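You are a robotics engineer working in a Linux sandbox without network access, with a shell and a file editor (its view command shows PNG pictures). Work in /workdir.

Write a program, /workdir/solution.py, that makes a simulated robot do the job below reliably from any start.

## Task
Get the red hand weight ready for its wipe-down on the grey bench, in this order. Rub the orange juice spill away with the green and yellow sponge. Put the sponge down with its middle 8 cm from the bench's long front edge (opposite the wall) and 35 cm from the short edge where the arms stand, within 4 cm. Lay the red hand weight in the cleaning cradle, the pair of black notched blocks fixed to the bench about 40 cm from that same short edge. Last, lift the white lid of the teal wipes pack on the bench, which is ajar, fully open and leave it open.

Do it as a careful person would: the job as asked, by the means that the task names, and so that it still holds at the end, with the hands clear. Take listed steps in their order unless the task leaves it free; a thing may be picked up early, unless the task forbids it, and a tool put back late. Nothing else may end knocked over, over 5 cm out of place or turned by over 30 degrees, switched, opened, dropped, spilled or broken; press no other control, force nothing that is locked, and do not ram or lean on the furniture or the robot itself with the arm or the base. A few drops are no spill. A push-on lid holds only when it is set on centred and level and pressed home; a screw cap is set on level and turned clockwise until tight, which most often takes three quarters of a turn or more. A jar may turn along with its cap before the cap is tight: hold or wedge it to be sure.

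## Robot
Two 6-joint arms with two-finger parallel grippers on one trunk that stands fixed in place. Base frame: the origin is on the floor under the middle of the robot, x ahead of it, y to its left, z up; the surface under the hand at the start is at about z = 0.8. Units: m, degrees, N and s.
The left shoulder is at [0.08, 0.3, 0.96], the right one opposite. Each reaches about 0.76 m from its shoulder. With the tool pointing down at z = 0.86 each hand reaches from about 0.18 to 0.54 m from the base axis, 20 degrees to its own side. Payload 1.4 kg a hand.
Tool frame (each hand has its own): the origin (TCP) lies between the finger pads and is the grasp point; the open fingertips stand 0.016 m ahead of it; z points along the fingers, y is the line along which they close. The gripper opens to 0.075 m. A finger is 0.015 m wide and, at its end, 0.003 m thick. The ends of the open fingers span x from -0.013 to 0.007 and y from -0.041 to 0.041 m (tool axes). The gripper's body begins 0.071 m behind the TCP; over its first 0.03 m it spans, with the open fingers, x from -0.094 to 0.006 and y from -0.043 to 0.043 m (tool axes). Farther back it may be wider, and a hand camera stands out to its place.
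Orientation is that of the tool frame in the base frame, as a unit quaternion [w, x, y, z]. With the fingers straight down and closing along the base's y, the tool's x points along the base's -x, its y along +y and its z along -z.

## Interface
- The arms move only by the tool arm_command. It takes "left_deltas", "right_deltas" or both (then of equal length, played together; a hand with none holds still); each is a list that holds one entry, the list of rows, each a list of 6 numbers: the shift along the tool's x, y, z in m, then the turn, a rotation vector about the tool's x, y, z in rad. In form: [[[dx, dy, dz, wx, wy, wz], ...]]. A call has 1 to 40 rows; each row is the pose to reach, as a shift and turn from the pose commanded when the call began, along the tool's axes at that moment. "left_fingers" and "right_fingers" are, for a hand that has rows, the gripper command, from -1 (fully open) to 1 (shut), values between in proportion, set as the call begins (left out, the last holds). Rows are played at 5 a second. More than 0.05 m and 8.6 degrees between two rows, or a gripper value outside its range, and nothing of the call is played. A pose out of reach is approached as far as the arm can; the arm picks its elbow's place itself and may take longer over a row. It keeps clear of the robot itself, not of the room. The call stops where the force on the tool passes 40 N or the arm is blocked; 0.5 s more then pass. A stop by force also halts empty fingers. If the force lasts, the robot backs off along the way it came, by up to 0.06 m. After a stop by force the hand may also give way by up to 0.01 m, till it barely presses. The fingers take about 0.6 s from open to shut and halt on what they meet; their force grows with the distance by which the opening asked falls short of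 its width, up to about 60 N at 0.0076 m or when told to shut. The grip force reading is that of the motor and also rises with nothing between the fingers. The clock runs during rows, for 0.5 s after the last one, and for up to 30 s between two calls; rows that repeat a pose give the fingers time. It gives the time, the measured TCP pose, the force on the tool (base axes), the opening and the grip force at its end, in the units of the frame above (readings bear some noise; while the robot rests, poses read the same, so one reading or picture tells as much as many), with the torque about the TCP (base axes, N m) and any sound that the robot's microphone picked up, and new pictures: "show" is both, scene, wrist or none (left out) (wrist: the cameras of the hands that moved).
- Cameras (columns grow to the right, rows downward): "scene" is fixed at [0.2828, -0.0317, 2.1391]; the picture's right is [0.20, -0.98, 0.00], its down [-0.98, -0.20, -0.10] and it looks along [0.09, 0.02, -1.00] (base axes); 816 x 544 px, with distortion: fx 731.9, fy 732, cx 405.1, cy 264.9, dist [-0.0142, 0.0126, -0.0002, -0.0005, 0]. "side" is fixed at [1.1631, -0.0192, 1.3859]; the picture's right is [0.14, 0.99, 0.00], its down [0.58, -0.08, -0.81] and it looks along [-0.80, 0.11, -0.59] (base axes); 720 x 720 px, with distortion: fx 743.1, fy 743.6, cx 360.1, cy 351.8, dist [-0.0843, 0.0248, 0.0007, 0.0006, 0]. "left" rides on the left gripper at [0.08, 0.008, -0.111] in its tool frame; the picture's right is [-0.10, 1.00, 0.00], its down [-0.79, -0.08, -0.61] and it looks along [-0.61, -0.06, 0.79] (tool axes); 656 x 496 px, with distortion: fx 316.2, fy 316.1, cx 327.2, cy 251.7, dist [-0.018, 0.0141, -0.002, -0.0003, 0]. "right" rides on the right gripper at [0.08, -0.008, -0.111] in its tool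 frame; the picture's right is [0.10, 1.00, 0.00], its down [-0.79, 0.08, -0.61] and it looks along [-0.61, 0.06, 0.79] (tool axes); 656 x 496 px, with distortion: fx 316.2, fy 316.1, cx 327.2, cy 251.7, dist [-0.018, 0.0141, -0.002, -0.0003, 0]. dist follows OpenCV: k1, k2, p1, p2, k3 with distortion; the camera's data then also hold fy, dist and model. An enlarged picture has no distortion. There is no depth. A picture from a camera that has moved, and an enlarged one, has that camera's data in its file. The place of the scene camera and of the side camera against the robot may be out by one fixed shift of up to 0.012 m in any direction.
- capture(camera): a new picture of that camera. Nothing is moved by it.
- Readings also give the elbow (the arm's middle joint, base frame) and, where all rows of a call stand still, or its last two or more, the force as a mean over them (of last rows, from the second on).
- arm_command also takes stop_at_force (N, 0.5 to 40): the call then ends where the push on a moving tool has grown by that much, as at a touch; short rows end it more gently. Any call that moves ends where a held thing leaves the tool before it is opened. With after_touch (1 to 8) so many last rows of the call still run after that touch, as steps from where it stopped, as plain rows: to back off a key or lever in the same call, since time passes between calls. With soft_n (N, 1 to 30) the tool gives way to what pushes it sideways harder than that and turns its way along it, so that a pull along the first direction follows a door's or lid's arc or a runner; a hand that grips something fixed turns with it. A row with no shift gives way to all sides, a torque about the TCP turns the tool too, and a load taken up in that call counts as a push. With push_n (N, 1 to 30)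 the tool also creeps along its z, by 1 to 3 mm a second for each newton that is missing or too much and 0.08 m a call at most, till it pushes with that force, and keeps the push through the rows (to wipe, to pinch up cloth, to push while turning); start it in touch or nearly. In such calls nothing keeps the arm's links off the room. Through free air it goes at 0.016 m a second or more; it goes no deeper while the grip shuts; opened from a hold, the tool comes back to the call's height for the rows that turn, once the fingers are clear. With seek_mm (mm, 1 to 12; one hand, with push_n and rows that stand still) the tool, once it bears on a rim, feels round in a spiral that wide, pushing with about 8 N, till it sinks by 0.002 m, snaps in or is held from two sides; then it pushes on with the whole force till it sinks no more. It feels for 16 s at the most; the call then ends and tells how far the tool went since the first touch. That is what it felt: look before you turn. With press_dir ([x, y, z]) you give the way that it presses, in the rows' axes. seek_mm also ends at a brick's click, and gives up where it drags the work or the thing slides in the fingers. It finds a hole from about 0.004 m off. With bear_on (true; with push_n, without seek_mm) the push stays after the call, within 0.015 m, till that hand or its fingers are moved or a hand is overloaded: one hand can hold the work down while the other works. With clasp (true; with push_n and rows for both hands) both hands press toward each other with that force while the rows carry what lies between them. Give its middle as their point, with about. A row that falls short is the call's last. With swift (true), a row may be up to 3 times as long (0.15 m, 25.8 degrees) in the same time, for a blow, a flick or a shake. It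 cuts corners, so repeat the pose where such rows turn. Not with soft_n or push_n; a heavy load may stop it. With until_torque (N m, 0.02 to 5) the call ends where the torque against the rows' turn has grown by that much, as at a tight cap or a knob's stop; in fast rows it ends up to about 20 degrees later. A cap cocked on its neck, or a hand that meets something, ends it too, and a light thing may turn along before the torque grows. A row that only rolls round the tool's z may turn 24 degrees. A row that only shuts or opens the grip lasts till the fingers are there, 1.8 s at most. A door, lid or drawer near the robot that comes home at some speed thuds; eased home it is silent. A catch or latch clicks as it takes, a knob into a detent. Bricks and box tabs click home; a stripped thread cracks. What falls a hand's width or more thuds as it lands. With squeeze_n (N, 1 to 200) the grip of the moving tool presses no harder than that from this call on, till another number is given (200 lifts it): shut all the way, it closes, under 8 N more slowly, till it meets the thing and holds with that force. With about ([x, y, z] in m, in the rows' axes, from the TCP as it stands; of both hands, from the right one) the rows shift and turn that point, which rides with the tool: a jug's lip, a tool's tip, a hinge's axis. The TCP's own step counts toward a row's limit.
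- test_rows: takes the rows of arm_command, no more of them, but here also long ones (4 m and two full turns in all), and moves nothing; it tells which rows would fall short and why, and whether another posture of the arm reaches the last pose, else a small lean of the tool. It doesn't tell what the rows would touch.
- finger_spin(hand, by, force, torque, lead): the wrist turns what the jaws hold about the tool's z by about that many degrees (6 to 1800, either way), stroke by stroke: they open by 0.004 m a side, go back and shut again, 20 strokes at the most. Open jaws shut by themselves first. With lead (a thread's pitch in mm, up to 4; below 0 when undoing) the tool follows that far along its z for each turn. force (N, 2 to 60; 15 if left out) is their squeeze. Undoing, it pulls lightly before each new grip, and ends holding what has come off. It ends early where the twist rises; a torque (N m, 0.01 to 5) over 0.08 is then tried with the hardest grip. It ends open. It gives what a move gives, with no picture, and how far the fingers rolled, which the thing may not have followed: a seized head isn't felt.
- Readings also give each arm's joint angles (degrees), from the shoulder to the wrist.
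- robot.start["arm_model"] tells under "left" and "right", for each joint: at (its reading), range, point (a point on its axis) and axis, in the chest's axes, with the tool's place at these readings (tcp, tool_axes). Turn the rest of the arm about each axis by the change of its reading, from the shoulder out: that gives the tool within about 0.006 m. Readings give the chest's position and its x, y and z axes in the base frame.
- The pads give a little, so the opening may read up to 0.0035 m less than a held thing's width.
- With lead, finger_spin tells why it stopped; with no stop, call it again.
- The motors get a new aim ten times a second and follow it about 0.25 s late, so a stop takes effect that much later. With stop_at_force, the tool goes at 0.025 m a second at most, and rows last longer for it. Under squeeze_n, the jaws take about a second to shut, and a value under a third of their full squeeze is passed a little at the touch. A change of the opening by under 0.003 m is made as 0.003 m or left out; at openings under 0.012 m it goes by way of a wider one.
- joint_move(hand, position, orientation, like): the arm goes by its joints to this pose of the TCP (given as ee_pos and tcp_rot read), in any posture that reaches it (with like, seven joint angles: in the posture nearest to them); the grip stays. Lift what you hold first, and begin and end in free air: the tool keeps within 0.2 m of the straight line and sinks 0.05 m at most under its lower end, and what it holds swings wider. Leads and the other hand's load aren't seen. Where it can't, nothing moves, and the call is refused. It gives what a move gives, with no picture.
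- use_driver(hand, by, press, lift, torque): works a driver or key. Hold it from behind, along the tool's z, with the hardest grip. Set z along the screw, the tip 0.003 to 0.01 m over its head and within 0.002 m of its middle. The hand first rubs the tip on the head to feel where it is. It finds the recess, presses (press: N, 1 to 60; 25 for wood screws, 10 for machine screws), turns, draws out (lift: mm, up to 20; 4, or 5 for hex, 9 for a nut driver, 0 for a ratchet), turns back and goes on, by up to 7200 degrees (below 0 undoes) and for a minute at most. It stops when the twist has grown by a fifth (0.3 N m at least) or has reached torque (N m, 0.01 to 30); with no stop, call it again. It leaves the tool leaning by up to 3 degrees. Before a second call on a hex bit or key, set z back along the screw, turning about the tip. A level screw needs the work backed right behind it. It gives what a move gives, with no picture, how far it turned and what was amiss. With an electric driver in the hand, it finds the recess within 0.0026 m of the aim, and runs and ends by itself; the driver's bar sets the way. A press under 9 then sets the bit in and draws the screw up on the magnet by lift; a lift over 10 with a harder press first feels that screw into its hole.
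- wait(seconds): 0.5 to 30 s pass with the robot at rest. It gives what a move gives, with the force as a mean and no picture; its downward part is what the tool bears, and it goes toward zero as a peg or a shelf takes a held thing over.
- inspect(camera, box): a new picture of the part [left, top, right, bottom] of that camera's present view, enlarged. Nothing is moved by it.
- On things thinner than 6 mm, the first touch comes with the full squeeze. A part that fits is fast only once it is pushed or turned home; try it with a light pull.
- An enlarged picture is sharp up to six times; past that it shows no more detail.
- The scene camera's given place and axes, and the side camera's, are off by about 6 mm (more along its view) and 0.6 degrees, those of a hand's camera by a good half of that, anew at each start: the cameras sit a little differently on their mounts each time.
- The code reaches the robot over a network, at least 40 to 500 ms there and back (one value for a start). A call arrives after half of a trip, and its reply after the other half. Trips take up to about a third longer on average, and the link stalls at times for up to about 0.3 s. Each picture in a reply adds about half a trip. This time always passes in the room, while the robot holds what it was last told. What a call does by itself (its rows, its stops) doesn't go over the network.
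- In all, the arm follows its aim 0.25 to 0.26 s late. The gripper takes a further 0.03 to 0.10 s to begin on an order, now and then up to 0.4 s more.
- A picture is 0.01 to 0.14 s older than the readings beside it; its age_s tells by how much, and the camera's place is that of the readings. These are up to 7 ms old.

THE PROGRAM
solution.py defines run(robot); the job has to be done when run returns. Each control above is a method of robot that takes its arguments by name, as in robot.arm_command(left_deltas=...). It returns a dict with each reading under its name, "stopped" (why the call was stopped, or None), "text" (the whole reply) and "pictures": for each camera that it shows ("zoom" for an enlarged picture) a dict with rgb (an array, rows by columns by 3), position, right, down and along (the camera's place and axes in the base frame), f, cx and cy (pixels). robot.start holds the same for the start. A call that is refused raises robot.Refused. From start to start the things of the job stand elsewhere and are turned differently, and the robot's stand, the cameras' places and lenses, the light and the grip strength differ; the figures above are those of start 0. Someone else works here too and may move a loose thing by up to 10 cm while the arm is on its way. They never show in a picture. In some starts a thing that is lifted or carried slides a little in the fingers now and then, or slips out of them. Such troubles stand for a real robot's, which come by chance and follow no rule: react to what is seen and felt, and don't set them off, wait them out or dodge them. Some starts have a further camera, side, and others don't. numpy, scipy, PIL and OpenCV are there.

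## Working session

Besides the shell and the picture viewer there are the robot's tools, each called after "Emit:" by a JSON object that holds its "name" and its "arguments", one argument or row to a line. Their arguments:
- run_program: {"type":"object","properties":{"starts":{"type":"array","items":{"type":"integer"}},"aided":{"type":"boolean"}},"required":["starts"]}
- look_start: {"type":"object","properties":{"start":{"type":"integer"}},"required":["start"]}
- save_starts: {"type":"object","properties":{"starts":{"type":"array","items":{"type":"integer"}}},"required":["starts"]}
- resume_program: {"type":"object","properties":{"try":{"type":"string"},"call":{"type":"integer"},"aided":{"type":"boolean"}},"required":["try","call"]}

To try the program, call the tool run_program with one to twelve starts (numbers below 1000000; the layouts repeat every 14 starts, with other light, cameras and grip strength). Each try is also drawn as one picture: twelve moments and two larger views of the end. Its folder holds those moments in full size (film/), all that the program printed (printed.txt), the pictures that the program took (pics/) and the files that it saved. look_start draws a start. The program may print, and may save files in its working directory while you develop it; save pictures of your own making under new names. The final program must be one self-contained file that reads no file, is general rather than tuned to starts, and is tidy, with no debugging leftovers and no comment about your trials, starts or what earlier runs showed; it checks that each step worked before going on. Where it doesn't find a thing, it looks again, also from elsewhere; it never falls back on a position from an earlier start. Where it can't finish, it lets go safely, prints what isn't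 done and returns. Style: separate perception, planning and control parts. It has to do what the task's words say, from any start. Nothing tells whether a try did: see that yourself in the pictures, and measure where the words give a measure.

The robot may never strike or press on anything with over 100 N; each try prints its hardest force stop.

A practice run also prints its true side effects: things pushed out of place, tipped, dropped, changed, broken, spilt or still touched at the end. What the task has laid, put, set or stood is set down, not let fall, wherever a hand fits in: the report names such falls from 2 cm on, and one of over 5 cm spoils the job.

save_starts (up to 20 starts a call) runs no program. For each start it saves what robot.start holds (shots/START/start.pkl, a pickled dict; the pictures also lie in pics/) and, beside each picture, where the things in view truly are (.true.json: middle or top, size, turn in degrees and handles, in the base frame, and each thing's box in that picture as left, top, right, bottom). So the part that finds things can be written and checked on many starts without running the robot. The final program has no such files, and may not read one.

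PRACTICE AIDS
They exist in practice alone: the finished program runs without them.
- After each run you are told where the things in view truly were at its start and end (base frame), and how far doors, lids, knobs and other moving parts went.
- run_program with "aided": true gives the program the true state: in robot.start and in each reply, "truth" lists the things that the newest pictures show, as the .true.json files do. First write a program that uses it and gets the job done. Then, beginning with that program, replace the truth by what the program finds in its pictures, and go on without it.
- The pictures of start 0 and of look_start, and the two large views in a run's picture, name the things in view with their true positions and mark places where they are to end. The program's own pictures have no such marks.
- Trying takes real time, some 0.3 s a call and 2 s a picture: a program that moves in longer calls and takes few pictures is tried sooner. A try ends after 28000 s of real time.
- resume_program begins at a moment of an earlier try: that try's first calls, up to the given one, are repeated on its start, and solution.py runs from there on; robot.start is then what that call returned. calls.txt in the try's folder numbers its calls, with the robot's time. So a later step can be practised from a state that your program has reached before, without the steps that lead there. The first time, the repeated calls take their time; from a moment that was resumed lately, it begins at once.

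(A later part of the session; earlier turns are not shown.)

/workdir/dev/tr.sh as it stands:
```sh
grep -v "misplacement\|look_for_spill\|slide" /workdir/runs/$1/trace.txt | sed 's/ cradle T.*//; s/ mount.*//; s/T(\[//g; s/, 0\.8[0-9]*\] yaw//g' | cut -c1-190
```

```bash
cd /workdir; cat src/b_see.py src/c_find.py
```

```text
# ---------------------------------------------------------------- perception: pictures and outlines

# name: hue range (degrees), least saturation, least chroma as a share of the bench's brightness
COLOURS = {
    "red": (-22, 13, 0.45, 0.12),
    "orange": (15, 42, 0.16, 0.14),
    "yellow": (36, 75, 0.33, 0.09),
    "green": (75, 165, 0.11, 0.06),
    "teal": (168, 202, 0.38, 0.20),
}


class View:
    """One picture, undistorted and white-balanced, with its camera."""

    def __init__(self, picture):
        axes = np.column_stack([picture["right"], picture["down"], picture["along"]])
        self.frame = pose(picture["position"], Rotation.from_matrix(axes).as_matrix())
        self.focal = np.array([picture["f"], picture.get("fy", picture["f"])], float)
        self.centre = np.array([picture["cx"], picture["cy"]], float)
        rgb = np.asarray(picture["rgb"], np.float32)
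        valid = np.ones(rgb.shape[:2], np.uint8)
        if picture.get("dist") is not None:
            K = np.array([[self.focal[0], 0, self.centre[0]], [0, self.focal[1], self.centre[1]], [0, 0, 1]])
            maps = cv2.initUndistortRectifyMap(K, np.array(picture["dist"], float), None, K, rgb.shape[1::-1], cv2.CV_32FC1)
            rgb = cv2.remap(rgb, *maps, cv2.INTER_LINEAR, borderMode=cv2.BORDER_REPLICATE)
            valid = cv2.remap(valid, *maps, cv2.INTER_NEAREST)
        self.valid, self.beyond = valid, 1 - np.pad(valid[1:-1, 1:-1], 1)
        rgb = cv2.GaussianBlur(rgb, (0, 0), 0.9)
        sample = rgb[::4, ::4].reshape(-1, 3)
        grey = sample[np.ptp(sample, axis=1) < 0.3 * sample.max(axis=1)]
        level = grey.mean(axis=1)
        low, high = np.percentile(level, [70, 92])
        self.rgb = rgb / np.median(grey[(level >= low) & (level <= high)], axis=0).astype(np.float32)
        self.hue, self.saturation, self.value = cv2.split(cv2.cvtColor(self.rgb, cv2.COLOR_RGB2HSV))

    def project(self, points, frame=None):
        local = apply(inverse(self.frame if frame is None else frame), points)
        return local[..., :2] / np.maximum(local[..., 2:], 0.01) * self.focal + self.centre

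    def on_plane(self, pixels, z):
        pixels = np.asarray(pixels, float)
        rays = np.concatenate([(pixels - self.centre) / self.focal, np.ones_like(pixels[..., :1])], -1) @ self.frame[:3, :3].T
        return self.frame[:3, 3] + rays * (z - self.frame[2, 3]) / np.minimum(rays[..., 2:], -1e-3)

    def mask(self, *colours):
        found = np.zeros(self.valid.shape, bool)
        for name in colours:
            if name == "black":
                found |= self.value < 0.42
                continue
            low, high, saturation, chroma = COLOURS[name]
            found |= (((self.hue - low) % 360 <= high - low) & (self.saturation > saturation)
                      & (self.saturation * self.value > chroma))
        return cv2.morphologyEx(found.astype(np.uint8) & self.valid, cv2.MORPH_OPEN, np.ones((3, 3), np.uint8))

    def paint(self, parts, frame=None):
        """The pixels that convex parts (arrays of points in the base frame) would cover."""
        canvas = np.zeros(self.valid.shape, np.uint8)
        for part in parts:
            corners = np.clip(self.project(part, frame), -1e4, 1e4)
            cv2.fillConvexPoly(canvas, cv2.convexHull(np.round(corners).astype(np.int32)), 1)
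        return canvas


def grown(mask, pixels):
    return cv2.dilate(mask, cv2.getStructuringElement(cv2.MORPH_ELLIPSE, (2 * pixels + 1,) * 2))


def blobs(mask, least=25):
    """The mask's connected pieces with their holes filled, largest first."""
    contours = cv2.findContours(mask, cv2.RETR_EXTERNAL, cv2.CHAIN_APPROX_SIMPLE)[0]
    for contour in sorted(contours, key=cv2.contourArea, reverse=True):
        if cv2.contourArea(contour) >= least:
            yield cv2.drawContours(np.zeros_like(mask), [contour], -1, 1, cv2.FILLED)


def outline(view, mask, hidden=None, most=220):
    """Points on the mask's border, but for those where the picture ends or something stands in front."""
    blind = grown(view.beyond if hidden is None else view.beyond | hidden, 3)
    contours = cv2.findContours(mask, cv2.RETR_EXTERNAL, cv2.CHAIN_APPROX_NONE)[0]
    points = np.vstack([c[:, 0] for c in contours] + [np.zeros((0, 2), int)])
    points = points[blind[points[:, 1], points[:, 0]] == 0]
    return points[::len(points) // most + 1].astype(float)


def outline_misfit(view, points, parts, frame=None):
    """Signed distances (pixels) from outline points to the silhouette of convex parts."""
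    distances = []
    for part in parts:
        corners = view.project(part, frame)
        corners = corners[cv2.convexHull(corners.astype(np.float32), returnPoints=False)[:, 0]]
        edges = np.roll(corners, -1, axis=0) - corners
        normals = edges[:, ::-1] * [1, -1] / (np.linalg.norm(edges, axis=1, keepdims=True) + 1e-9)
        distances.append((points @ normals.T - (corners * normals).sum(axis=1)).max(axis=1))
    return np.min(distances, axis=0) + 0.5


# ---------------------------------------------------------------- perception: the things of the job

def ring(x, radius, corners):
    angles = np.arange(corners) * 2 * np.pi / corners
    return np.c_[np.full(corners, x), radius * np.cos(angles), radius * np.sin(angles)]


def slab(half_x, half_y, radius, heights):
    """Outlines of a rounded rectangle, in order, at each of the heights."""
    angles = np.radians([quarter + step for quarter in (0, 90, 180, 270) for step in (1, 23, 45, 67, 89)])
    way = np.c_[np.cos(angles), np.sin(angles)]
    flat = np.sign(way) * [half_x - radius, half_y - radius] + radius * way
    return np.vstack([np.c_[flat, np.full(len(flat), z)] for z in heights])


@dataclass(frozen=True, eq=False)
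class Shape:
    """A thing's colours, its convex parts (x is its long way), its origin's height over the bench and its weight."""
    name: str
    colours: tuple
    parts: list
    rest: float = 0.0
    newtons: float = 0.0

    def at(self, T):
        return [apply(T, part) for part in self.parts]


HEAD = np.vstack([ring(0.046, 0.0255, 6), ring(0.0505, 0.03, 6), ring(0.078, 0.03, 6), ring(0.0826, 0.0255, 6)])
HANDLE = np.vstack([ring(x, 0.015 - 1.2 * x * x, 12) for x in (-0.05, -0.025, 0, 0.025, 0.05)])
WEIGHT = Shape("weight", ("red",), [HEAD, HEAD * [-1, 1, 1], HANDLE], 0.026, 9.8)
SPONGE = Shape("sponge", ("green", "yellow"), [np.vstack([slab(0.045, 0.03, 0.008, [-0.014, 0.014]),
                                                          slab(0.043, 0.028, 0.007, [-0.016, 0.016])])], 0.016)
PACK = Shape("pack", ("teal",), [np.vstack([slab(0.08, 0.04, 0.01, [0.001]), slab(0.082, 0.055, 0.01, [0.01, 0.028]),
                                            slab(0.07, 0.04, 0.01, [0.044]),
                                            grid([-0.111, 0.111], [-0.058, 0.058], [0.0236])])])
NOTCH = np.array([(0, 0), (0.014, 0.004), (0.051, 0.024), (0.065, 0.019), (0.065, 0)])
RAMP = np.array([(x, y, z) for x in (0.061, 0.105) for y, z in NOTCH])
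CRADLE = Shape("cradle", ("black",), [RAMP * [a, b, 1] for a in (1, -1) for b in (1, -1)]
               + [grid([0.061 * a, 0.105 * a], [-0.065, 0.065], [0, 0.004]) for a in (1, -1)])
LOOSE = (SPONGE, WEIGHT, PACK)
SPONGE_ON_EDGE = pose([0, 0, 0.033], rot("x", 90))
CRADLE_SEAT = 0.004
HINGE = np.array([0.0, -0.037, 0.05])
LID = grid([-0.055, 0.055], [0, 0.083], [-0.002, 0.008])
LID_FRONT = np.array([between((0.016 * side, 0.073, 0.003), (0.038 * side, 0.073, 0.003), 12) for side in (1, -1)])
LID_AJAR, LID_OPEN = 30.0, 150.0
FINGER_EDGES = np.array([[(0.008, 0.0105, -0.03), (0.008, 0, 0.015)], [(-0.004, 0, 0.015), (-0.0105, 0, 0.008)],
                         [(-0.0105, 0, 0.008), (-0.045, 0, -0.03)]])


def lid_pose(pack, angle):
    """The lid's frame: x along the hinge, y toward its tab."""
    return pack @ pose(HINGE, rot("x", angle))


def sample(image, pixels):
    """The image's values at an array of pixel positions."""
    flat = np.asarray(pixels, np.float32).reshape(-1, pixels.shape[-2], 2)
    values = cv2.remap(image, flat[..., 0], flat[..., 1], cv2.INTER_LINEAR, borderMode=cv2.BORDER_REPLICATE)
    return values.reshape(pixels.shape[:-1] + image.shape[2:])


def pixels_of(mask):
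    return np.argwhere(mask)[:, ::-1]


def footprint(view, mask, z):
    """Middle, length, width and yaw of the rectangle round a mask, laid on the plane at z."""
    points = view.on_plane(cv2.convexHull(pixels_of(mask))[:, 0], z)[:, :2]
    middle, sides, yaw = cv2.minAreaRect(points.astype(np.float32))
    return np.array(middle), max(sides), min(sides), yaw if sides[0] > sides[1] else yaw + 90


def colour_mask(view, shape):
    return cv2.morphologyEx(view.mask(*shape.colours), cv2.MORPH_CLOSE, np.ones((5, 5), np.uint8))


def shape_outline(view, shape, mask, hidden=None):
    """The outline to fit a shape to; the pack's print and lid notch its mask, so only its hull counts."""
    points = outline(view, mask, hidden)
    if shape is PACK and len(points):
        hull = cv2.convexHull(pixels_of(mask))
        points = points[[cv2.pointPolygonTest(hull, tuple(point), True) < 1.5 for point in points]]
    return points


def robust_fit(misfit, guess):
    for scale in (20, 1):
        guess = least_squares(misfit, guess, loss="soft_l1", f_scale=scale, x_scale=0.01, max_nfev=30).x
    return guess


def fit_on_plane(view, shape, mask, guess, hidden=None):
    """The pose, shifted and turned about the vertical from a guess, that best explains the mask, and its misfit (m)."""
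    points = shape_outline(view, shape, mask, hidden)
    if len(points) < 25:
        return guess, math.inf
    pixel = np.linalg.norm(guess[:3, 3] - view.frame[:3, 3]) / view.focal[0]

    def moved(x):
        return nudged(guess, np.array([x[0], x[1], 0, 0, 0, x[2]]))

    def misfit(x):
        blur = x[3] / pixel
        return np.r_[outline_misfit(view, points, shape.at(moved(x))) - blur, x[:3] / [0.02, 0.02, 0.3], 4 * blur]

    x = robust_fit(misfit, np.zeros(4))
    return moved(x), np.percentile(abs(misfit(x)[:-4]), 75) * pixel


def find(view, shape, space):
    """The pose of a thing lying on the bench, or None. space: points that span where it may be."""
    length, width = np.ptp(np.vstack(shape.parts), axis=0)[:2]
    inside = view.paint([space])
    pieces = [(mask, footprint(view, mask, BENCH_Z + 0.025)[0]) for mask in blobs(colour_mask(view, shape) & inside, 100)]
    pieces = [piece for piece in pieces if near_patch(space, piece[1], 0.01)][:4]
    groups = [sum(mask for mask, b in pieces if np.linalg.norm(a - b) < 0.85 * length) for _, a in pieces[:1]]
    stances = [(pose(shape.rest * UP), 0.0)] + ([(SPONGE_ON_EDGE, 0.001)] if shape is SPONGE else [])
    best, least = None, 0.0045
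    for mask in [mask for mask, _ in pieces] + groups:
        middle, long, wide, yaw = footprint(view, mask, BENCH_Z + 0.025)
        if not (0.8 < long / length < 1.6 and 0.45 < wide / width < 1.9):
            continue
        for turn, (stance, doubt) in itertools.product((0, 90) if long < 1.3 * wide else (0,), stances):
            T, misfit = fit_on_plane(view, shape, mask, level_pose([*middle, BENCH_Z], yaw + turn) @ stance, 1 - inside)
            if misfit + doubt < least:
                best, least = T, misfit + doubt
    return best if best is None or lies_flat(best) else facing_green(view, best)


def lies_flat(T):
    return T[2, 2] > 0.5


def facing_green(view, T):
    """The pose of the sponge on its edge, turned so that its z points out of the green face."""
    inside = view.paint(SPONGE.at(T))
    green, way = pixels_of(view.mask("green") & inside), np.diff(view.project(apply(T, [[0, 0, 0], [0, 0, 0.01]])), axis=0)[0]
    return T if ((green - pixels_of(inside).mean(axis=0)) @ way).sum() > 0 else T @ pose(rotation=rot("y", 180))


def find_cradle(view):
    """The nearest pair of empty black blocks side by side; the frame's y points toward the arms."""
    blocks = [(mask, *footprint(view, mask, BENCH_Z + 0.012)) for mask in blobs(view.mask("black"), 200)]
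    blocks = [block for block in blocks if 0.11 < block[2] < 0.17 and 0.035 < block[3] < 0.075]
    found = []
    for a, b in itertools.combinations(blocks, 2):
        apart = a[1] - b[1]
        if abs(np.linalg.norm(apart) - 0.166) < 0.02 and abs(wrap(a[4] - b[4], 180)) < 15:
            yaw = math.degrees(math.atan2(apart[1], apart[0])) % 180
            T, misfit = fit_on_plane(view, CRADLE, a[0] | b[0], level_pose([*(a[1] + b[1]) / 2, BENCH_Z], yaw))
            if misfit < 0.0045:
                found.append(T)
    return min(found, key=lambda T: T[0, 3], default=None)


def borne_by(cradle, T):
    """The weight's level pose T, raised and pitched as far as the blocks under it require."""
    body = np.vstack(WEIGHT.parts)
    x, y, z = apply(inverse(cradle) @ T, body).T
    ground = np.where((abs(abs(x) - 0.083) < 0.018) & (abs(y) < 0.061), np.interp(abs(y), *NOTCH.T), 0)
    slopes = np.linspace(-0.3, 0.3, 61)
    lifts = (ground - z - slopes[:, None] * body[:, 0]).max(axis=1)
    return shifted(T, lifts.min() * UP) @ pose(rotation=rot("y", -math.degrees(slopes[lifts.argmin()])))


def find_bench(view, cradle):
    """The bench's frame at the corner of its front and short edges: x along the front edge, y out over it.

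    An edge is the first long straight step from grey to darker on the way out from the cradle."""
    frame = cradle @ pose(rotation=rot("z", -90))
    short_edge = np.arange(0.33, 0.47, 0.002), [-1, 0, 0], ([0, -0.2, 0], [0, 0.35, 0])
    front_edge = np.arange(0.2, 0.65, 0.002), [0, 1, 0], ([-0.35, 0, 0], [0.1, 0, 0])
    corner = []
    for distances, outward, ends in (short_edge, front_edge):
        pixels = view.project(apply(frame, distances[:, None, None] * outward + between(*ends, 80)))
        brightness, grey = np.log(sample(view.value, pixels) + 0.1), sample(view.saturation, pixels) < 0.25
        steps = np.median((brightness[:-6] - brightness[6:]) * grey[:-6], axis=1)
        if steps.max() < 0.2:
            return None
        first = np.argmax(steps >= 0.2)
        corner.append(distances[first + 3 + steps[first:first + 10].argmax()] * np.array(outward))
    return frame @ pose(sum(corner))


def facing_arms(pack):
    """The pack's pose with its y, the side where the lid gapes, toward the arms."""
    return level_pose(pack[:3, 3], yaw_of(pack) % 180)


def find_spill(view, within, covered):
    """Points round the juice on the bench, with its glint; none if it is clean. covered: parts that stand in the way."""
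    free = 1 - grown(view.paint(covered), 3)
    juice = view.mask("orange") & free
    glint = (view.value > 1.45).astype(np.uint8) & free
    pieces = [piece for piece in blobs(grown(juice | glint, 1), 12) if (piece & juice).any()]
    rims = [view.on_plane(cv2.convexHull(pixels_of(piece))[:, 0], BENCH_Z) for piece in pieces]
    rims = [rim for rim in rims if within(rim.mean(axis=0)) and 0.004 < np.ptp(rim, axis=0).max() < 0.2]
    return np.vstack([rim for rim in rims if np.linalg.norm(rim.mean(axis=0) - rims[0].mean(axis=0)) < 0.1] + [NO_POINTS])


def measure_lid(view, pack):
    """The lid's angle, from the farthest place behind the pack at which its front rim shows as an edge."""
    image, across = np.log(view.rgb + 0.1), 0.0012 * pack[:3, 1]
    for angle in np.arange(LID_OPEN + 6, 105, -1):
        front = apply(lid_pose(pack, angle), LID_FRONT)
        contrast = sample(image, view.project(front + across)) - sample(image, view.project(front - across))
        if np.linalg.norm(contrast.mean(axis=1), axis=1).min() > 0.15:
            return min(angle, LID_OPEN)
    return LID_AJAR


def measure_overhang(view, T, way, hand):
    """How far the weight's end lies beyond its place at T, along the unit vector way; None if the hand hides that end."""
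    seen, expected = mask_near(view, WEIGHT, T, 60), view.paint(WEIGHT.at(T))
    end = view.paint([T[:3, 3] + 0.09 * way + grid([-0.004, 0.004], [-0.004, 0.004], [0])])
    if not seen.any() or (end & view.paint([hand])).any():
        return None
    reaches = [(view.on_plane(pixels_of(mask), T[2, 3]) @ way).max() for mask in (seen, expected)]
    return reaches[0] - reaches[1]


def find_mount(view, tool, width):
    """The hand camera's true place in the tool frame, from the open fingers' edges, and how clear these were."""
    mount = inverse(tool) @ view.frame
    points, normals = [], []
    for side in (1, -1):
        edges = (FINGER_EDGES + [0, width / 2, 0]) * [1, side, 1]
        inside = view.project(edges.mean(axis=(0, 1)), mount)
        for a, b in edges:
            start, end = view.project(np.array([a, b]), mount)
            normal = (end - start)[::-1] * [1, -1] / np.linalg.norm(end - start)
            count = 2 + int(np.linalg.norm(end - start) / 4)
            points.append(between(a, b, count))
            normals += [normal * np.sign(normal @ (start - inside))] * count
    points, normals = np.vstack(points), np.array(normals)
    brightness = np.log(view.value + 0.1)
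    shift = np.zeros(3)
    for step, reach in ((0.0015, 9), (0.0004, 4)):
        shifts = shift + step * grid(*[range(-reach, reach + 1)] * 3)
        pixels = view.project(points - shifts[:, None], mount)
        contrast = np.clip(sample(brightness, pixels + 2 * normals) - sample(brightness, pixels - 2 * normals), -0.1, 0.6).mean(axis=1)
        shift = shifts[contrast.argmax()]
    return shifted(mount, shift), contrast.max()


def hand_mask(view, tool, width):
    """The pixels that the dark fingers and gripper body take up."""
    parts = [grid([-0.1, 0.012], [side * (width / 2 - 0.008), side * (width / 2 + 0.04)], [-0.08, 0.022]) for side in (1, -1)]
    parts.append(grid([-0.1, 0.01], [-0.08, 0.08], [-0.1, -0.05]))
    dark = (view.value < 0.55) & (view.saturation * view.value < 0.1)
    return grown(dark.astype(np.uint8) & view.paint([apply(tool, part) for part in parts]), 2)


def mask_near(view, shape, T, pixels):
    """The pieces of the thing's colour that lie mostly within so many pixels of where it is expected, without thin strips."""
    expected, mask = grown(view.paint(shape.at(T)), pixels), colour_mask(view, shape)
    if shape is not PACK:
        radius = max(2, round(0.005 * view.focal[0] / np.linalg.norm(T[:3, 3] - view.frame[:3, 3])))
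        filled = sum(blobs(mask, 100), np.zeros_like(mask))
        mask = filled & grown(1 - grown(1 - filled, radius), radius + 4)
    pieces = [piece for piece in blobs(mask, 100) if (piece & expected).sum() > 0.4 * piece.sum()]
    return np.max([sealed(view, piece) for piece in pieces] + [np.zeros_like(mask)], axis=0)


def sealed(view, piece):
    """The piece with those holes filled that the picture's edge has cut open, such as lettering."""
    hull = cv2.fillConvexPoly(np.zeros_like(piece), cv2.convexHull(pixels_of(piece)), 1)
    return next(blobs(piece | hull & grown(view.beyond, 2)))


def register(view, tool, width, shape, T, tilt_doubt):
    """The step from the believed to the true tool pose, seen by the hand camera against a thing at T; or None.

    Outline points far from the silhouette lose their say stage by stage; a fit counts by how much of the silhouette shows."""
    mount, mask = inverse(tool) @ view.frame, mask_near(view, shape, T, 50)
    others = view.mask(*(colour for other in LOOSE if other is not shape for colour in other.colours))
    hidden = hand_mask(view, tool, width) | others & (1 - mask)
    whole, main = (shape_outline(view, shape, part, hidden) for part in (mask, next(blobs(mask), mask)))
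    if len(main) < 40:
        return None
    from_border = cv2.distanceTransform(1 - cv2.morphologyEx(mask, cv2.MORPH_GRADIENT, np.ones((3, 3))), cv2.DIST_L2, 3)
    spread = np.array([0.012, 0.012, 0.01, tilt_doubt, tilt_doubt, 0.05])
    blur, least_shown = (2.5, 0.45) if shape is PACK else (1.0, 0.65)
    fits = []
    for roll, first in itertools.product((0, 20, 40) if shape is WEIGHT else (0,), (40, 12)):
        parts = shape.at(T @ pose(rotation=rot("x", roll)))

        def tempered(step, points, scale):
            distances = outline_misfit(view, points, parts, nudged(tool, step) @ mount) / blur
            return np.r_[distances / np.hypot(1, distances / scale) * math.sqrt(20 / len(points)), step / spread]

        step = np.zeros(6)
        for stage in ((main, first), (main, first / 3), (whole, 4)):
            step = least_squares(tempered, step, x_scale=spread, max_nfev=20, args=stage).x
        silhouette = outline(view, view.paint(parts, nudged(tool, step) @ mount), hidden)
        shown = np.mean(1 / (1 + (sample(from_border, silhouette) / (2 * blur)) ** 2)) if len(silhouette) > 40 else 0
        if shown > least_shown and np.all(abs(step) < [0.045, 0.045, 0.035, 0.18, 0.18, 0.3]):
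            fits.append((shown - 0.004 * np.sum((step / spread) ** 2) - 0.02 * bool(roll), step))
    return max(fits, key=lambda fit: fit[0])[1] if fits else None


def has_moved(before, now, shape, T):
    """Whether a fixed camera shows a thing's colours near its place where it showed none before."""
    fresh = now.mask(*shape.colours) & (1 - grown(before.mask(*COLOURS), 2)) & grown(now.paint(shape.at(T)), 65)
    return fresh.sum() > 130
```

```bash
cd /workdir; cat src/z_dev.py; for s in 1016; do echo == $s; sh dev/tr.sh 029_start$s | head -70; done
```

```text
# ---- development logging
import pickle, time, traceback
LOG = []
_OUT = open('trace.txt', 'w')
_print = print
def print(*a):
    _print(*a, file=_OUT, flush=True)
    if str(a[0]).startswith(('Setback', 'Not done', 'All done', 'SABOTAGE', 'calls')): _print(*[str(x)[:70] for x in a])
STATE = {'n': 0, 'truth': {}}
def _fmt(v):
    if isinstance(v, np.ndarray):
        if v.shape == (4, 4): return f"T({(v[:3,3]).round(3).tolist()} yaw {yaw_of(v):.0f})"
        return str(v.round(4).tolist()) if v.size < 8 else f"arr{v.shape}"
    if isinstance(v, Plan): return f"Plan({v.ease:.2f} t{v.tilt} l{v.lean}{' turn' if v.then else ''})"
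    if isinstance(v, Shape): return v.name
    if isinstance(v, Arm): return v.side
    if isinstance(v, float): return f"{v:.3f}"
    return str(v) if isinstance(v, (int, str, bool, type(None))) else '.'
def _trace(cls, name, show):
    f = getattr(cls, name)
    def g(self, *a, **k):
        if show == 'pre': print(f"[{STATE['n']}|{self.link.readings['clock']:.0f}s] {name}", *map(_fmt, a))
        r = f(self, *a, **k)
        if show != 'pre': print(f"   [{STATE['n']}] {name}", show(self, a, r))
        return r
    setattr(cls, name, g)
def _arm(x): return f"p {x.pose[:3,3].round(3)} F {x.reading('wrist_force')} w {x.width} g {x.reading('finger_force')}"
def _err(x): return f"err {(x.model.error[:3]*1000).round(1)} {np.degrees(x.model.error[3:]).round(1)}"
def _off(x, T): d = difference(T, x.pose); return f"off {(d[:3]*1000).round(1)} {np.degrees(d[3:]).round(1)}"
for _n in ('bring_weight', 'use_sponge', 'wipe', 'cradle_weight', 'open_lid'): _trace(Job, _n, 'pre')
def _survey(s, a, r):
    return ' '.join(f"{k.name} {_fmt(v)}" for k, v in s.scene.things.items()) + f" cradle {_fmt(s.scene.cradle)} goal {s.scene.sponge_goal()[:2].round(3)}"
_trace(Job, 'survey', _survey)
_trace(Job, 'look_for_spill', lambda s, a, r: (np.ptp(s.scene.spill, axis=0)[:2].round(3), s.scene.spill.mean(axis=0)[:2].round(3)) if len(s.scene.spill) else 'clean')
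_trace(Job, 'approach', lambda s, a, r: f"{_fmt(r)} q {a[0].model.reach(r.poses[0])[0].round()} tilt {math.degrees(math.acos(-r.poses[0][2,2])):.0f}")
_trace(Job, 'grasp', lambda s, a, r: f"{_arm(a[0])} {_off(a[0], a[2].poses[0])}")
_trace(Arm, 'check_landed', lambda s, a, r: f"{_arm(s)} {_off(s, a[0])} q {s.posture.round()}")
_trace(Arm, 'sight', lambda s, a, r: f"{_err(s)} mount {(s.mount[:3,3]*1000).round(1)} bias {s.bias.round(1)}")
_trace(Arm, 'misplacement', lambda s, a, r: f"{None if r is None else ((r[:3]*1000).round(1), np.degrees(r[3:]).round(1))} tips {(apply(inverse(a[1]) @ s.pose, [[0, s.width/2, .016], [0, -s.width/2, .016]])*1000).round(1).tolist()}")
def _loud(f):
    def g(*a, **k):
        r = f(*a, **k); print(f"   [{STATE['n']}] {f.__name__}", r); return r
    return g
measure_lid, measure_overhang = _loud(measure_lid), _loud(measure_overhang)
_trace(Arm, 'slide', lambda s, a, r: f"{_arm(s)} {_off(s, a[0][-1])}")
_register = register
def register(view, tool, width, shape, T, doubt):
    r = _register(view, tool, width, shape, T, doubt)
    if r is None: print('   register failed')
    LOG.append(dict(kind='reg', n=STATE['n'], tool=tool, width=width, shape=shape.name, T=T, frame=view.frame, step=r, doubt=doubt))
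    return r
_call = Link.call
def call(self, control, **k):
    r = _call(self, control, **k); STATE['n'] += 1
    if r.get('stopped'): print('   STOP', STATE['n'], r['stopped'][:150])
    for key in r:
        if 'reach' in key or 'sound' in key: print('   NOTE', STATE['n'], key, str(r[key])[:200])
    LOG.append(dict(kind=control, n=STATE['n'], args=k, pictures=r.get('pictures'), truth=r.get('truth'), text=r.get('text'), read={a: b for a, b in self.readings.items() if a not in ('pictures', 'truth', 'text', 'arm_model')}))
    return r
Link.call = call
_send = Arm.send
def send(self, targets, opening=None):
    r = _send(self, targets, opening)
    LOG.append(dict(kind='send', n=STATE['n'], side=self.side, aim=self.aim, read=self.read_pose, held=self.held and self.held.name, F=self.reading('wrist_force'), M=self.reading('wrist_torque'), error=self.model.error, last=[self.model.solve(T)[0] for T in targets], load=self.force, bias=self.bias))
    return r
Arm.send = send
_run = run
def run(robot):
    t0 = time.time()
    if 'left' not in robot.start.get('pictures', {}):
        pics = {}
        for cam in ('scene', 'side', 'left', 'right'):
            try: pics.update(robot.capture(camera=cam)['pictures'])
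            except robot.Refused: pass
        robot.start['pictures'] = pics
    try: _run(robot)
    except Exception: traceback.print_exc()
    print('calls', STATE['n'], 'real', round(time.time() - t0))
    pickle.dump(LOG, open('log.pkl', 'wb'))
== 1016
   [3] survey sponge 0.578, 0.164 172) weight 0.392, 0.112 112) pack 0.486, -0.14 90)
[3|6s] use_sponge
[3|6s] bring_weight right .
   [7] sight err [4.8 8.3 6.1] [ 1.3 -1.3 -0.2]
   [10] sight err [5.  7.1 5.4] [ 1.1 -1.3 -0.5]
   [10] approach Plan(0.15 t35 l-24) q [ 48.  38.  98.   9. -22. -65.] tilt 42
   [15] grasp p [0.391 0.112 0.827] F [-2.3, -4.7, 4.8] w 0.0288 g 56.8 off [-0.1  1.3 -0.7] [-0.1 -0.1  0. ]
   [16] check_landed p [ 0.686 -0.146  0.825] F [-3.9, -0.3, 2.2] w 0.0288 g 56.7 off [-1.1  1.9 -2.6] [0.  0.1 0.3] q [  6.  68.  47.  22. -22.  30.]
   [21] survey sponge 0.578, 0.164 172) weight 0.68, -0.151 177) pack 0.478, -0.141 86)
[21|47s] use_sponge
   [25] sight err [13.3  3.7  4.9] [-0.5 -5.8 -2.3]
   [28] sight err [14.5  4.5  5.5] [-0.7 -5.9 -2.5]
   [28] approach Plan(0.71 t0.0 l0.0) q [-18.  34. 108.  -5.  -9.  -9.] tilt 50
   [31] sight err [14.5  4.8  6.1] [-0.9 -5.8 -2.6]
   STOP 34 stopped in row 3 (left hand): the held thing left the tool; the commanded pose is now the measured one
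   [35] grasp p [0.563 0.163 0.829] F [-0.1, -0.3, 0.9] w 0.0372 g 5.5 off [ 7.1 -3.6  5.6] [-0.7 -1.2  0.1]
[35|64s] wipe left 4
   [36] check_landed p [0.673 0.133 0.824] F [-2.8, -0.6, 5.2] w 0.0374 g 6.1 off [-0.3  0.9  0.8] [-0.2  0.1 -0. ] q [-15.  59.  62.  15.   5.   3.]
   [42] check_landed p [0.671 0.167 0.827] F [0.4, -0.2, 4.2] w 0.0372 g 5.8 off [ 0.3 -1.2  4.1] [-0.1 -0.2  0. ] q [-13.  56.  68.  12.  -3.  -3.]
   [47] survey sponge 0.694, 0.164 169) weight 0.68, -0.151 177) pack 0.479, -0.141 86)
[48|104s] cradle_weight
[48|104s] bring_weight right .
   [52] sight err [1.2 0.7 7.6] [ 1.  -2.4 -0.7]
   [57] sight err [0.8 2.  6.6] [ 1.  -2.4 -0.6]
   [58] approach Plan(0.11 t35 l36) q [  6.  68.  46.  24. -22.  29.] tilt 48
   [61] grasp p [ 0.68  -0.151  0.83 ] F [-4.7, -1.1, 0.9] w 0.0296 g 57.4 off [0.9 0.9 3.1] [ 0.3  0.2 -0.2]
   [62] check_landed p [0.531 0.052 0.839] F [5.8, 4.3, 2.8] w 0.0296 g 57.4 off [ 0.4 -3.1 11. ] [-0.6 -0.6  0.1] q [35. 56. 61. 29. -0. 19.]
   [67] survey sponge 0.694, 0.164 169) weight 0.536, 0.046 20) pack 0.478, -0.141 86)
[68|159s] cradle_weight
[68|159s] bring_weight right .
   [72] sight err [1.5 8.6 5.4] [ 1.2 -1.6 -0.4]
   [77] sight err [0.7 7.7 5.1] [ 1.6 -1.2 -0.3]
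   [77] approach Plan(0.66 t35 l6) q [36. 56. 61. 29.  5. 16.] tilt 35
   [80] grasp p [0.535 0.046 0.827] F [-5.2, -4.4, -0.1] w 0.0288 g 57.3 off [ 0.7  0.5 -1. ] [-0.2 -0.2 -0. ]
   [81] check_landed p [ 0.735 -0.157  0.831] F [4.5, 1.1, -0.5] w 0.0284 g 57.2 off [-2.   1.3 -0.5] [-0.2  0.6 -0.1] q [  8.  67.  55.   7. -27. -85.]
   [82] measure_overhang -0.014240937722876011
   [83] check_landed p [ 0.737 -0.144  0.83 ] F [-1.0, 0.8, 0.7] w 0.0284 g 56.7 off [-0.5  0.2 -1.5] [-0.9  0.4 -0.7] q [ 10.  68.  54.   7. -25. -84.]
   [84] measure_overhang -0.0026477235004373975
   [89] survey sponge 0.694, 0.164 169) weight 0.74, -0.162 90) pack 0.478, -0.141 86)
[90|203s] open_lid
   [94] sight err [10.7 11.   1.1] [ 1.8 -0.9  0. ]
   [98] sight err [10.1 11.8  1.5] [ 1.9 -0.6  0.3]
   [110] survey sponge 0.694, 0.164 169) weight 0.74, -0.162 90) pack 0.478, -0.141 86)
   [112] measure_lid 30.0
[112|232s] open_lid
   [116] sight err [10.4 10.5  1.8] [ 2.  -0.4  0.3]
   [128] survey sponge 0.694, 0.164 169) weight 0.74, -0.162 90) pack 0.478, -0.141 86)
   [130] measure_lid 30.0
[130|258s] open_lid
   [134] sight err [ 9.7 10.3  2.5] [ 2.  -0.2  0.5]
   [146] survey sponge 0.694, 0.164 169) weight 0.74, -0.162 90) pack 0.478, -0.141 86)
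   [148] measure_lid 30.0
[148|284s] open_lid
   [152] sight err [10.1 10.5  2.6] [ 2.2 -0.   0.6]
   [164] survey sponge 0.694, 0.164 169) weight 0.74, -0.162 90) pack 0.479, -0.141 86)
   [166] measure_lid 30.0
[166|310s] open_lid
   [170] sight err [10.5  9.7  2.8] [2.5 0.2 0.8]
   [181] survey sponge 0.694, 0.164 169) weight 0.74, -0.162 90) pack 0.478, -0.141 86)
   [183] measure_lid 30.0
[183|335s] open_lid
   [187] sight err [10.3  9.2  3.6] [2.5 0.6 0.9]
   [199] survey sponge 0.694, 0.164 169) weight 0.74, -0.162 90) pack 0.478, -0.141 86)
   [201] measure_lid 30.0
[201|362s] open_lid
   [205] sight err [10.8  8.2  3.8] [2.5 0.6 1.2]
   [217] survey sponge 0.694, 0.164 169) weight 0.74, -0.162 90) pack 0.478, -0.141 86)
   [219] measure_lid 30.0
[219|388s] open_lid
   [223] sight err [9.7 8.1 4.6] [2.6 1.  1.2]
```

```bash
cd /workdir; ls runs/029_start1016 runs/029_start1016/film; ls runs | grep -E "start(8|22|36|1002|1016|1030)$"; cat dev/tsim.py; cat dev/sub.py
```

```text
runs/029_start1016:
calls.txt
film
film.png
log.pkl
pics
printed.txt
solution.py
trace.txt

runs/029_start1016/film:
00_0s.png
01_24s.png
02_63s.png
03_104s.png
04_149s.png
05_208s.png
06_258s.png
07_332s.png
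08_362s.png
09_389s.png
10_415s.png
11_443s.png
003_start8
004_start8
005_start8
014_start8
018_start8
021_start22
022_start36
029_start1016
from tplan import *
import random
BODY={WEIGHT:grid(np.linspace(-.083,.083,8),[-.03,0,.03],[-.015]),SPONGE:grid(np.linspace(-.045,.045,5),[-.03,0,.03],[0]),PACK:grid(np.linspace(-.11,.11,8),[-.058,0,.058],[.012])}
def shove(sc,shape,rng):
    parts=[(sc.cradle,p) for p in CRADLE.parts]+[(T,p) for s,T in sc.things.items() if s is not shape for p in s.parts]
    c=sc.cradle[:3,3]*[1,1,0]
    parts+=[(pose(c+[dx,dy,.8]),grid([-r,r],[-r,r],[0,.1])) for dx,dy,r in ((-.32,-.27,.04),(-.2,-.27,.035))]
    room=Boxes(parts)
    for _ in range(200):
        a=rng.uniform(0,6.283); d=rng.uniform(.04,.1); T=shifted(sc.things[shape],[d*math.cos(a),d*math.sin(a),0]); p=apply(T,BODY[shape])
        if room.clearance(p).min()>.012 and all(sc.on_bench(x,.005) for x in p) and (not len(sc.spill) or Boxes([(T,q) for q in shape.parts]).clearance(sc.spill+[0,0,.012]).min()>0): return sc.with_thing(shape,T)
    return sc
def sim(k,seed):
    rng=random.Random(seed); s,sc=truescene(k); L,R=Kinematics(s,'left'),Kinematics(s,'right')
    for K in (L,R): K.error=np.r_[[rng.gauss(0,.009) for _ in range(3)],[rng.gauss(0,.04) for _ in range(3)]]
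    ql=L.solve(tool_pose([.3,.5,1],40,20))[0]; qr=R.solve(tool_pose([.3,-.3,1.02],0,20))[0]
    when=rng.choice(['S','W0','W1','P']); log=[f'{k} #{seed} {when}']; st=[0]; least=[1]
    def note(n,e): log.append(f'{n} {e:.2f}'); least[0]=min(least[0],e)
    def stage(sc,keep,ease):
        p=plan_staging(L,R,sc,keep)
        if st[0]==5 or p.ease<LEAST_EASE or p.then.ease<ease: log.append('nostage'); return None
        st[0]+=1; note('stage',p.ease); return sc.with_thing(WEIGHT,p.poses[0])
    if when=='S': sc=shove(sc,SPONGE,rng)
    if when=='W0': sc=shove(sc,WEIGHT,rng)
    log.append(f'S {P(sc.things[SPONGE])} W {P(sc.things[WEIGHT])}')
    for t in range(9):
        bare=sc.without(WEIGHT); p=plan_sponge(L,sc,ql); fr=plan_sponge(L,bare,ql) if p.ease<GOOD_EASE else p
        if fr.ease>max(p.ease,0)+.1:
            n=stage(sc,sponge_sweep(L,bare,fr),-math.inf)
            if n: sc=n; continue
        if p.ease<LEAST_EASE: return f'FAIL sponge {p.ease:.2f} bare {fr.ease:.2f} | '+' | '.join(log)
        if p.hold is None:
            note('turn',p.ease); T=p.then.poses[0]@p.then.hold; sc=sc.with_thing(SPONGE,level_pose([*T[:2,3],.816],yaw_of(T))); continue
        note('sponge',p.ease); break
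    else: return 'FAIL loop | '+' | '.join(log)
    sc=replace(sc.with_thing(SPONGE,level_pose(sc.sponge_goal(),-5)),spill=NO_POINTS)
    for t in range(9):
        p=plan_weight_grasp(R,sc,qr)
        if p.ease<GOOD_EASE:
            n=stage(sc,NO_POINTS,p.ease+.1)
            if n: sc=n; continue
        if when=='W1' and p.ease>LEAST_EASE: when=''; sc=shove(sc,WEIGHT,rng); log.append(f'W {P(sc.things[WEIGHT])}'); continue
        if p.ease<LEAST_EASE: return f'FAIL weight {p.ease:.2f} | '+' | '.join(log)
        note('weight',p.ease); break
    else: return 'FAIL loop | '+' | '.join(log)
    sc=sc.with_thing(WEIGHT,sc.cradle@SEAT)
    if when=='P': sc=shove(sc,PACK,rng); log.append(f'P {P(sc.things[PACK])}')
    e=max(plan_lid(K,sc).ease for K in (L,R)); note('lid',e)
    return ('FAIL lid' if e<0 else 'LOW' if least[0]<.25 else 'ok')+' | '+' | '.join(log)
if __name__=='__main__':
    from multiprocessing import Pool
    seeds=[int(a) for a in sys.argv[1:]]
    if len(seeds)==2: seeds=range(*seeds)
    with Pool(2) as pool:
        for r in pool.starmap(sim,[(i%14,i) for i in seeds],1): print(r)
def sub(f, *pairs):
    f='/workdir/src/'+f+'.py'; s=open(f).read()
    for a,b in pairs:
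        assert s.count(a)==1,(f,a,s.count(a))
        s=s.replace(a,b)
    open(f,'w').write(s)
```

```bash
cd /workdir; for s in 1010 1019 1062 1018; do echo == $s; sh dev/tr.sh 029_start$s | grep -v "sight err" | head -50; done
```

```text
== 1010
   [4] survey weight 0.438, 0.122 92) pack 0.47, -0.087 90) sponge 0.628, 0.233 118)
[4|6s] use_sponge
[4|6s] bring_weight left .
   [11] approach Plan(0.96 t26 l0) q [-24.  34.  96.  36.  22.  64.] tilt 26
   [14] grasp p [0.437 0.123 0.825] F [2.5, -0.1, 1.9] w 0.029 g 55.6 off [-0.8  0.  -2.3] [0.3 0.4 0. ]
   [15] check_landed p [0.393 0.112 0.825] F [-5.1, 1.9, -3.9] w 0.029 g 55.2 off [ 1.8 -0.9 -2.3] [-0.3 -0.6 -0.2] q [-27.  31. 100.  43.  24.  84.]
   [21] survey weight 0.395, 0.111 69) pack 0.47, -0.087 90) sponge 0.628, 0.233 118)
[21|40s] use_sponge
   [28] approach Plan(0.62 t0.0 l0.0) q [ 1. 59. 52. 46. 31. 58.] tilt 40
   [40] grasp p [0.623 0.248 0.829] F [6.0, 0.0, 0.3] w 0.0391 g 6.0 off [ 3.2 -1.2  6. ] [-0.  -0.9  0.2]
[40|63s] wipe left 4
   [41] check_landed p [0.636 0.185 0.827] F [2.2, -0.6, 5.3] w 0.0391 g 6.9 off [ 1.9 -1.6  4.1] [-0.1 -0.5 -0.1] q [-12.  51.  71.  14.  -7.  -0.]
[46|90s] wipe left 6
   [47] check_landed p [0.631 0.114 0.825] F [-4.0, 1.3, 7.6] w 0.0392 g 7.3 off [-0.6 -3.3  1.8] [-0.3 -0.3  0.1] q [-19.  55.  64.  19. -10.  -4.]
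[52|112s] wipe left 8
   [53] check_landed p [0.623 0.108 0.822] F [-7.8, 2.8, 8.8] w 0.0392 g 7.9 off [-0.2 -1.2 -1. ] [-0.1  0.   0.1] q [-20.  54.  66.  18. -10.  -4.]
   [59] check_landed p [0.656 0.223 0.83 ] F [-2.3, 0.0, 2.8] w 0.0391 g 5.6 off [ 1.8 -0.3  6.9] [ 0.1 -0.6  0.1] q [-8. 54. 65. 17. -4.  3.]
   [64] survey sponge 0.684, 0.237 172) weight 0.395, 0.111 69) pack 0.47, -0.087 90)
[65|147s] use_sponge
   [72] approach Plan(0.89 t0.0 l0.0) q [-7. 57. 60. 23. -2.  2.] tilt 40
   [79] grasp p [0.667 0.238 0.824] F [-5.6, 0.6, 1.3] w 0.0392 g 6.4 off [ 0.4 -1.5  1.1] [-0.3 -0.4 -0.5]
[79|166s] wipe left 4
   [80] check_landed p [0.621 0.106 0.82 ] F [3.5, -1.1, 5.5] w 0.0392 g 7.7 off [-2.6 -2.5 -2.9] [-0.2  0.3 -0.2] q [-22.  54.  65.  21.  -9.  -7.]
   [86] check_landed p [0.654 0.222 0.821] F [-2.5, 1.1, 3.9] w 0.0392 g 7.3 off [-0.5 -1.1 -1.9] [-0.1 -0.2 -0.4] q [-9. 54. 66. 19. -3.  0.]
   [91] survey sponge 0.673, 0.218 173) weight 0.395, 0.111 69) pack 0.47, -0.087 90)
[92|198s] cradle_weight
[92|198s] bring_weight right .
   [99] approach Plan(0.67 t35 l12) q [ 42.  49.  75.  28. -27. -14.] tilt 37
   [102] grasp p [0.394 0.111 0.83 ] F [0.3, -1.2, 1.5] w 0.0292 g 55.7 off [-0.8  1.4  2. ] [0.4 0.9 0.2]
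   [103] check_landed p [ 0.716 -0.101  0.833] F [9.5, 2.3, -2.2] w 0.0292 g 55.6 off [-0.5  1.7  1.5] [-0.4 -0.4  0.1] q [ 14.  67.  54.   5. -24. -78.]
   [104] measure_overhang -0.0019181302374566764
   [109] survey sponge 0.673, 0.218 173) weight 0.72, -0.104 89) pack 0.47, -0.087 90)
[110|237s] open_lid
   [125] survey sponge 0.673, 0.218 173) weight 0.72, -0.104 89) pack 0.473, -0.087 90)
   [127] measure_lid 150.0
All done.
calls 127 real 779
== 1019
   [3] survey sponge 0.513, 0.131 176) weight 0.433, 0.28 102) pack 0.474, -0.041 90)
[3|6s] use_sponge
[3|6s] bring_weight left .
Setback: the weight can't be reached
   [9] survey sponge 0.512, 0.131 176) weight 0.433, 0.28 102) pack 0.473, -0.041 90)
[9|22s] use_sponge
[9|22s] bring_weight right .
Setback: the weight can't be reached
   [15] survey sponge 0.512, 0.131 176) weight 0.433, 0.28 102) pack 0.474, -0.041 91)
[15|39s] use_sponge
   [22] approach Plan(0.30 t0.0 l0.0) q [-23.  34. 102.  12. -10.  -6.] tilt 40
   [29] grasp p [0.496 0.132 0.825] F [1.0, -0.8, -0.6] w 0.0394 g 6.1 off [ 1.4 -0.6  0.3] [-0.1 -0.3 -0.2]
[29|59s] wipe left 4
   [30] check_landed p [0.648 0.234 0.822] F [-9.3, 0.3, 4.3] w 0.0394 g 6.6 off [ 2.   0.8 -0.9] [-0.2 -0.6 -0.2] q [-5. 63. 51. 34.  7.  9.]
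   [36] check_landed p [0.646 0.263 0.825] F [-11.7, 1.1, 3.2] w 0.0391 g 6.2 off [ 0.9 -0.1  2.4] [-0.3 -0.5  0. ] q [-3. 60. 54. 32.  0.  2.]
   [41] survey sponge 0.663, 0.273 2) weight 0.433, 0.28 102) pack 0.473, -0.041 90)
[42|98s] cradle_weight
[42|98s] bring_weight left .
   [49] approach Plan(0.88 t26 l0) q [ 0. 34. 96. 50. 26. 76.] tilt 26
   [52] grasp p [0.433 0.281 0.824] F [4.2, 1.2, 2.1] w 0.0288 g 50.2 off [-0.5 -0.1 -4.1] [-0.   0.3  0.3]
   [53] check_landed p [0.406 0.15  0.825] F [-3.9, 2.7, -2.9] w 0.0288 g 50.5 off [-6.1  0.4 -2.6] [0.4 0.9 0.2] q [-28.  36.  93.  52. -22. -79.]
   [58] survey sponge 0.663, 0.273 2) weight 0.404, 0.133 52) pack 0.473, -0.041 91)
[59|134s] cradle_weight
[59|134s] bring_weight right .
   [66] approach Plan(0.64 t30 l6) q [47. 55. 61. 36. -9. -4.] tilt 31
   [71] grasp p [0.405 0.133 0.828] F [0.4, 0.4, 0.7] w 0.0288 g 50.1 off [1.4 1.6 0.3] [ 0.2 -0.3 -0.1]
   [72] check_landed p [ 0.721 -0.054  0.835] F [-9.6, -3.4, 0.5] w 0.0288 g 49.5 off [0.1 0.7 4.3] [-0.3 -0.8  0.7] q [ 19.  72.  48.   2. -18. -82.]
   [73] measure_overhang -0.003246784616499677
   [78] survey sponge 0.664, 0.273 2) weight 0.724, -0.057 91) pack 0.473, -0.041 90)
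[79|173s] open_lid
   [94] survey sponge 0.664, 0.273 2) weight 0.724, -0.057 91) pack 0.475, -0.041 91)
   [96] measure_lid 150.0
All done.
calls 96 real 452
== 1062
   [3] survey sponge 0.423, 0.252 109) weight 0.412, 0.09 12) pack 0.486, -0.092 90)
[3|6s] use_sponge
[3|6s] bring_weight right .
Setback: the weight can't be reached
   [9] survey sponge 0.423, 0.252 109) weight 0.412, 0.09 12) pack 0.486, -0.092 90)
[9|22s] use_sponge
   [16] approach Plan(0.31 t0.0 l0.0) q [  8.  20. 121.  29.  40.  77.] tilt 45
   STOP 24 stopped in row 3 (left hand): the held thing left the tool; the commanded pose is now the measured one
   [25] grasp p [0.417 0.269 0.822] F [-0.5, 0.3, 0.9] w 0.038 g 6.9 off [ 0.7 -2.4 -1.3] [-0.3  0.1  0.3]
[25|45s] wipe left 4
   [26] check_landed p [0.682 0.173 0.823] F [-8.5, 1.5, 4.0] w 0.038 g 8.0 off [ 0.4 -1.4 -0.2] [ 0.  -0.1  0.7] q [-10.  61.  55.  22.  12.  19.]
[31|71s] wipe left 6
   [32] check_landed p [0.654 0.104 0.821] F [4.5, -1.8, 7.6] w 0.038 g 8.1 off [-0.7 -2.5 -2.1] [0.1 0.  0.1] q [-17.  59.  60.  20.  10.  16.]
[37|90s] wipe left 8
   [38] check_landed p [0.66  0.1   0.819] F [4.0, -0.6, 7.8] w 0.038 g 8.6 off [-0.6 -2.  -4.3] [0.2 0.3 0.1] q [-15.  65.  48.  30.  19.  27.]
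   [44] check_landed p [0.669 0.213 0.827] F [2.3, -1.0, 3.3] w 0.0377 g 7.2 off [ 1.1 -0.3  3.6] [ 0.1 -0.4  0.2] q [-9. 53. 70. 12. -3.  3.]
   [49] survey sponge 0.697, 0.217 172) weight 0.412, 0.09 12) pack 0.486, -0.092 90)
[50|125s] cradle_weight
[50|125s] bring_weight right .
   [63] approach Plan(0.68 t15 l12) q [45. 54. 61. 45. -2. 29.] tilt 19
   [66] grasp p [0.415 0.092 0.827] F [-4.0, -5.1, -0.5] w 0.0287 g 58.1 off [ 2.9  2.3 -0.7] [ 0.2 -0.7 -0. ]
   [67] check_landed p [ 0.738 -0.108  0.842] F [0.9, 1.6, 1.2] w 0.0287 g 57.5 off [ 3.9 -0.  11.2] [-0.2 -1.4  0.5] q [ 19.  69.  50.   7.  -4. -83.]
   [68] measure_overhang -0.0091184356525588
   [69] check_landed p [ 0.737 -0.101  0.843] F [10.5, 3.9, 1.0] w 0.0287 g 58.0 off [ 3.2 -1.6 11.4] [ 0.4 -1.1 -0.3] q [ 19.  69.  49.   8.  -3. -81.]
   [70] measure_overhang -0.004333118370251007
   [75] survey sponge 0.697, 0.217 172) weight 0.738, -0.113 89) pack 0.486, -0.093 90)
[76|171s] open_lid
   [95] survey sponge 0.697, 0.217 172) weight 0.738, -0.113 89) pack 0.488, -0.093 90)
   [97] measure_lid 150.0
All done.
calls 97 real 538
== 1018
   [3] survey sponge 0.676, 0.264 99) weight 0.469, 0.276 103) pack 0.474, -0.049 90)
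[3|6s] use_sponge
[3|6s] bring_weight left .
   [10] approach Plan(0.96 t26 l0) q [-0. 34. 96. 42. 24. 75.] tilt 26
   [13] grasp p [0.468 0.276 0.824] F [-0.6, 0.4, 1.9] w 0.0285 g 55.8 off [-0.9 -0.2 -3.7] [ 0.1  0.2 -0. ]
   [14] check_landed p [0.393 0.163 0.829] F [-6.7, -1.6, -2.0] w 0.0282 g 56.3 off [-1.8 -4.   1.1] [-0.3  0.1 -0.5] q [-18.  28. 106.  45.  25.  89.]
   [19] survey sponge 0.676, 0.264 99) weight 0.401, 0.169 73) pack 0.474, -0.049 90)
[19|42s] use_sponge
   [26] approach Plan(0.63 t0.0 l0.0 turn) q [-12.  45.  84.   8. -15. -17.] tilt 45
   [33] survey sponge 0.694, 0.273 128) weight 0.401, 0.169 72) pack 0.474, -0.049 90)
[33|68s] use_sponge
   [40] approach Plan(0.72 t0.0 l0.0) q [ 5. 59. 58. 24. 33. 50.] tilt 51
   [47] grasp p [0.683 0.289 0.831] F [-6.6, -0.8, 1.7] w 0.0375 g 4.9 off [ 4.  -0.6  4.2] [-0.1 -0.5 -0.1]
[47|88s] wipe left 4
   [48] check_landed p [0.649 0.23  0.826] F [0.9, -0.4, 5.1] w 0.0378 g 6.0 off [1.7 0.  3.1] [ 0.1 -0.4  0.3] q [-6. 47. 84. -0.  5.  8.]
   [54] check_landed p [0.655 0.257 0.83 ] F [1.6, -0.7, 4.9] w 0.0375 g 4.8 off [ 3.4 -0.9  6.8] [-0.3 -0.9 -0.1] q [-5. 47. 84. -2. -3.  1.]
   [59] survey sponge 0.685, 0.26 176) weight 0.401, 0.169 73) pack 0.474, -0.049 90)
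[60|129s] cradle_weight
[60|129s] bring_weight right .
   [67] approach Plan(0.66 t35 l6) q [ 51.  57.  58.  28. -17. -16.] tilt 35
   [72] grasp p [0.4   0.168 0.827] F [-5.6, -6.6, 0.4] w 0.0291 g 55.8 off [-0.9  0.1 -0.3] [-0.3  0.5  0. ]
   STOP 73 stopped in row 9 (right hand): the held thing left the tool; the commanded pose is now the measured one
Setback: stopped in row 9 (right hand): the held thing left the tool; the commanded pose is now the measured one
   [78] survey sponge 0.685, 0.26 176) weight 0.439, 0.163 67) pack 0.474, -0.049 90)
[79|163s] cradle_weight
[79|163s] bring_weight right .
   [86] approach Plan(0.64 t35 l0) q [ 50.  60.  52.  29. -10. -16.] tilt 35
   [92] grasp p [0.44  0.164 0.828] F [2.5, 2.0, 2.1] w 0.0288 g 55.8 off [1.1 2.7 0.6] [-0.  -0.3  0. ]
   [93] check_landed p [ 0.732 -0.061  0.842] F [6.7, 2.9, 2.2] w 0.0288 g 56.4 off [ 7.   3.5 11.4] [-0.  -2.2  0.6] q [ 19.  70.  51.  -4. -22. -77.]
   [94] measure_overhang 0.012367758584059831
   [95] check_landed p [ 0.731 -0.072  0.845] F [0.9, 0.9, 2.0] w 0.0285 g 55.7 off [ 5.6  4.9 14.4] [ 1.3 -1.5  0.1] q [ 18.  68.  54.  -5. -23. -76.]
   [96] measure_overhang -0.004638214286399024
   [101] survey sponge 0.685, 0.26 176) weight 0.727, -0.068 90) pack 0.474, -0.05 90)
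[102|209s] open_lid
   [119] survey sponge 0.685, 0.26 176) weight 0.727, -0.068 90) pack 0.476, -0.049 90)
   [121] measure_lid 150.0
All done.
calls 121 real 530
```

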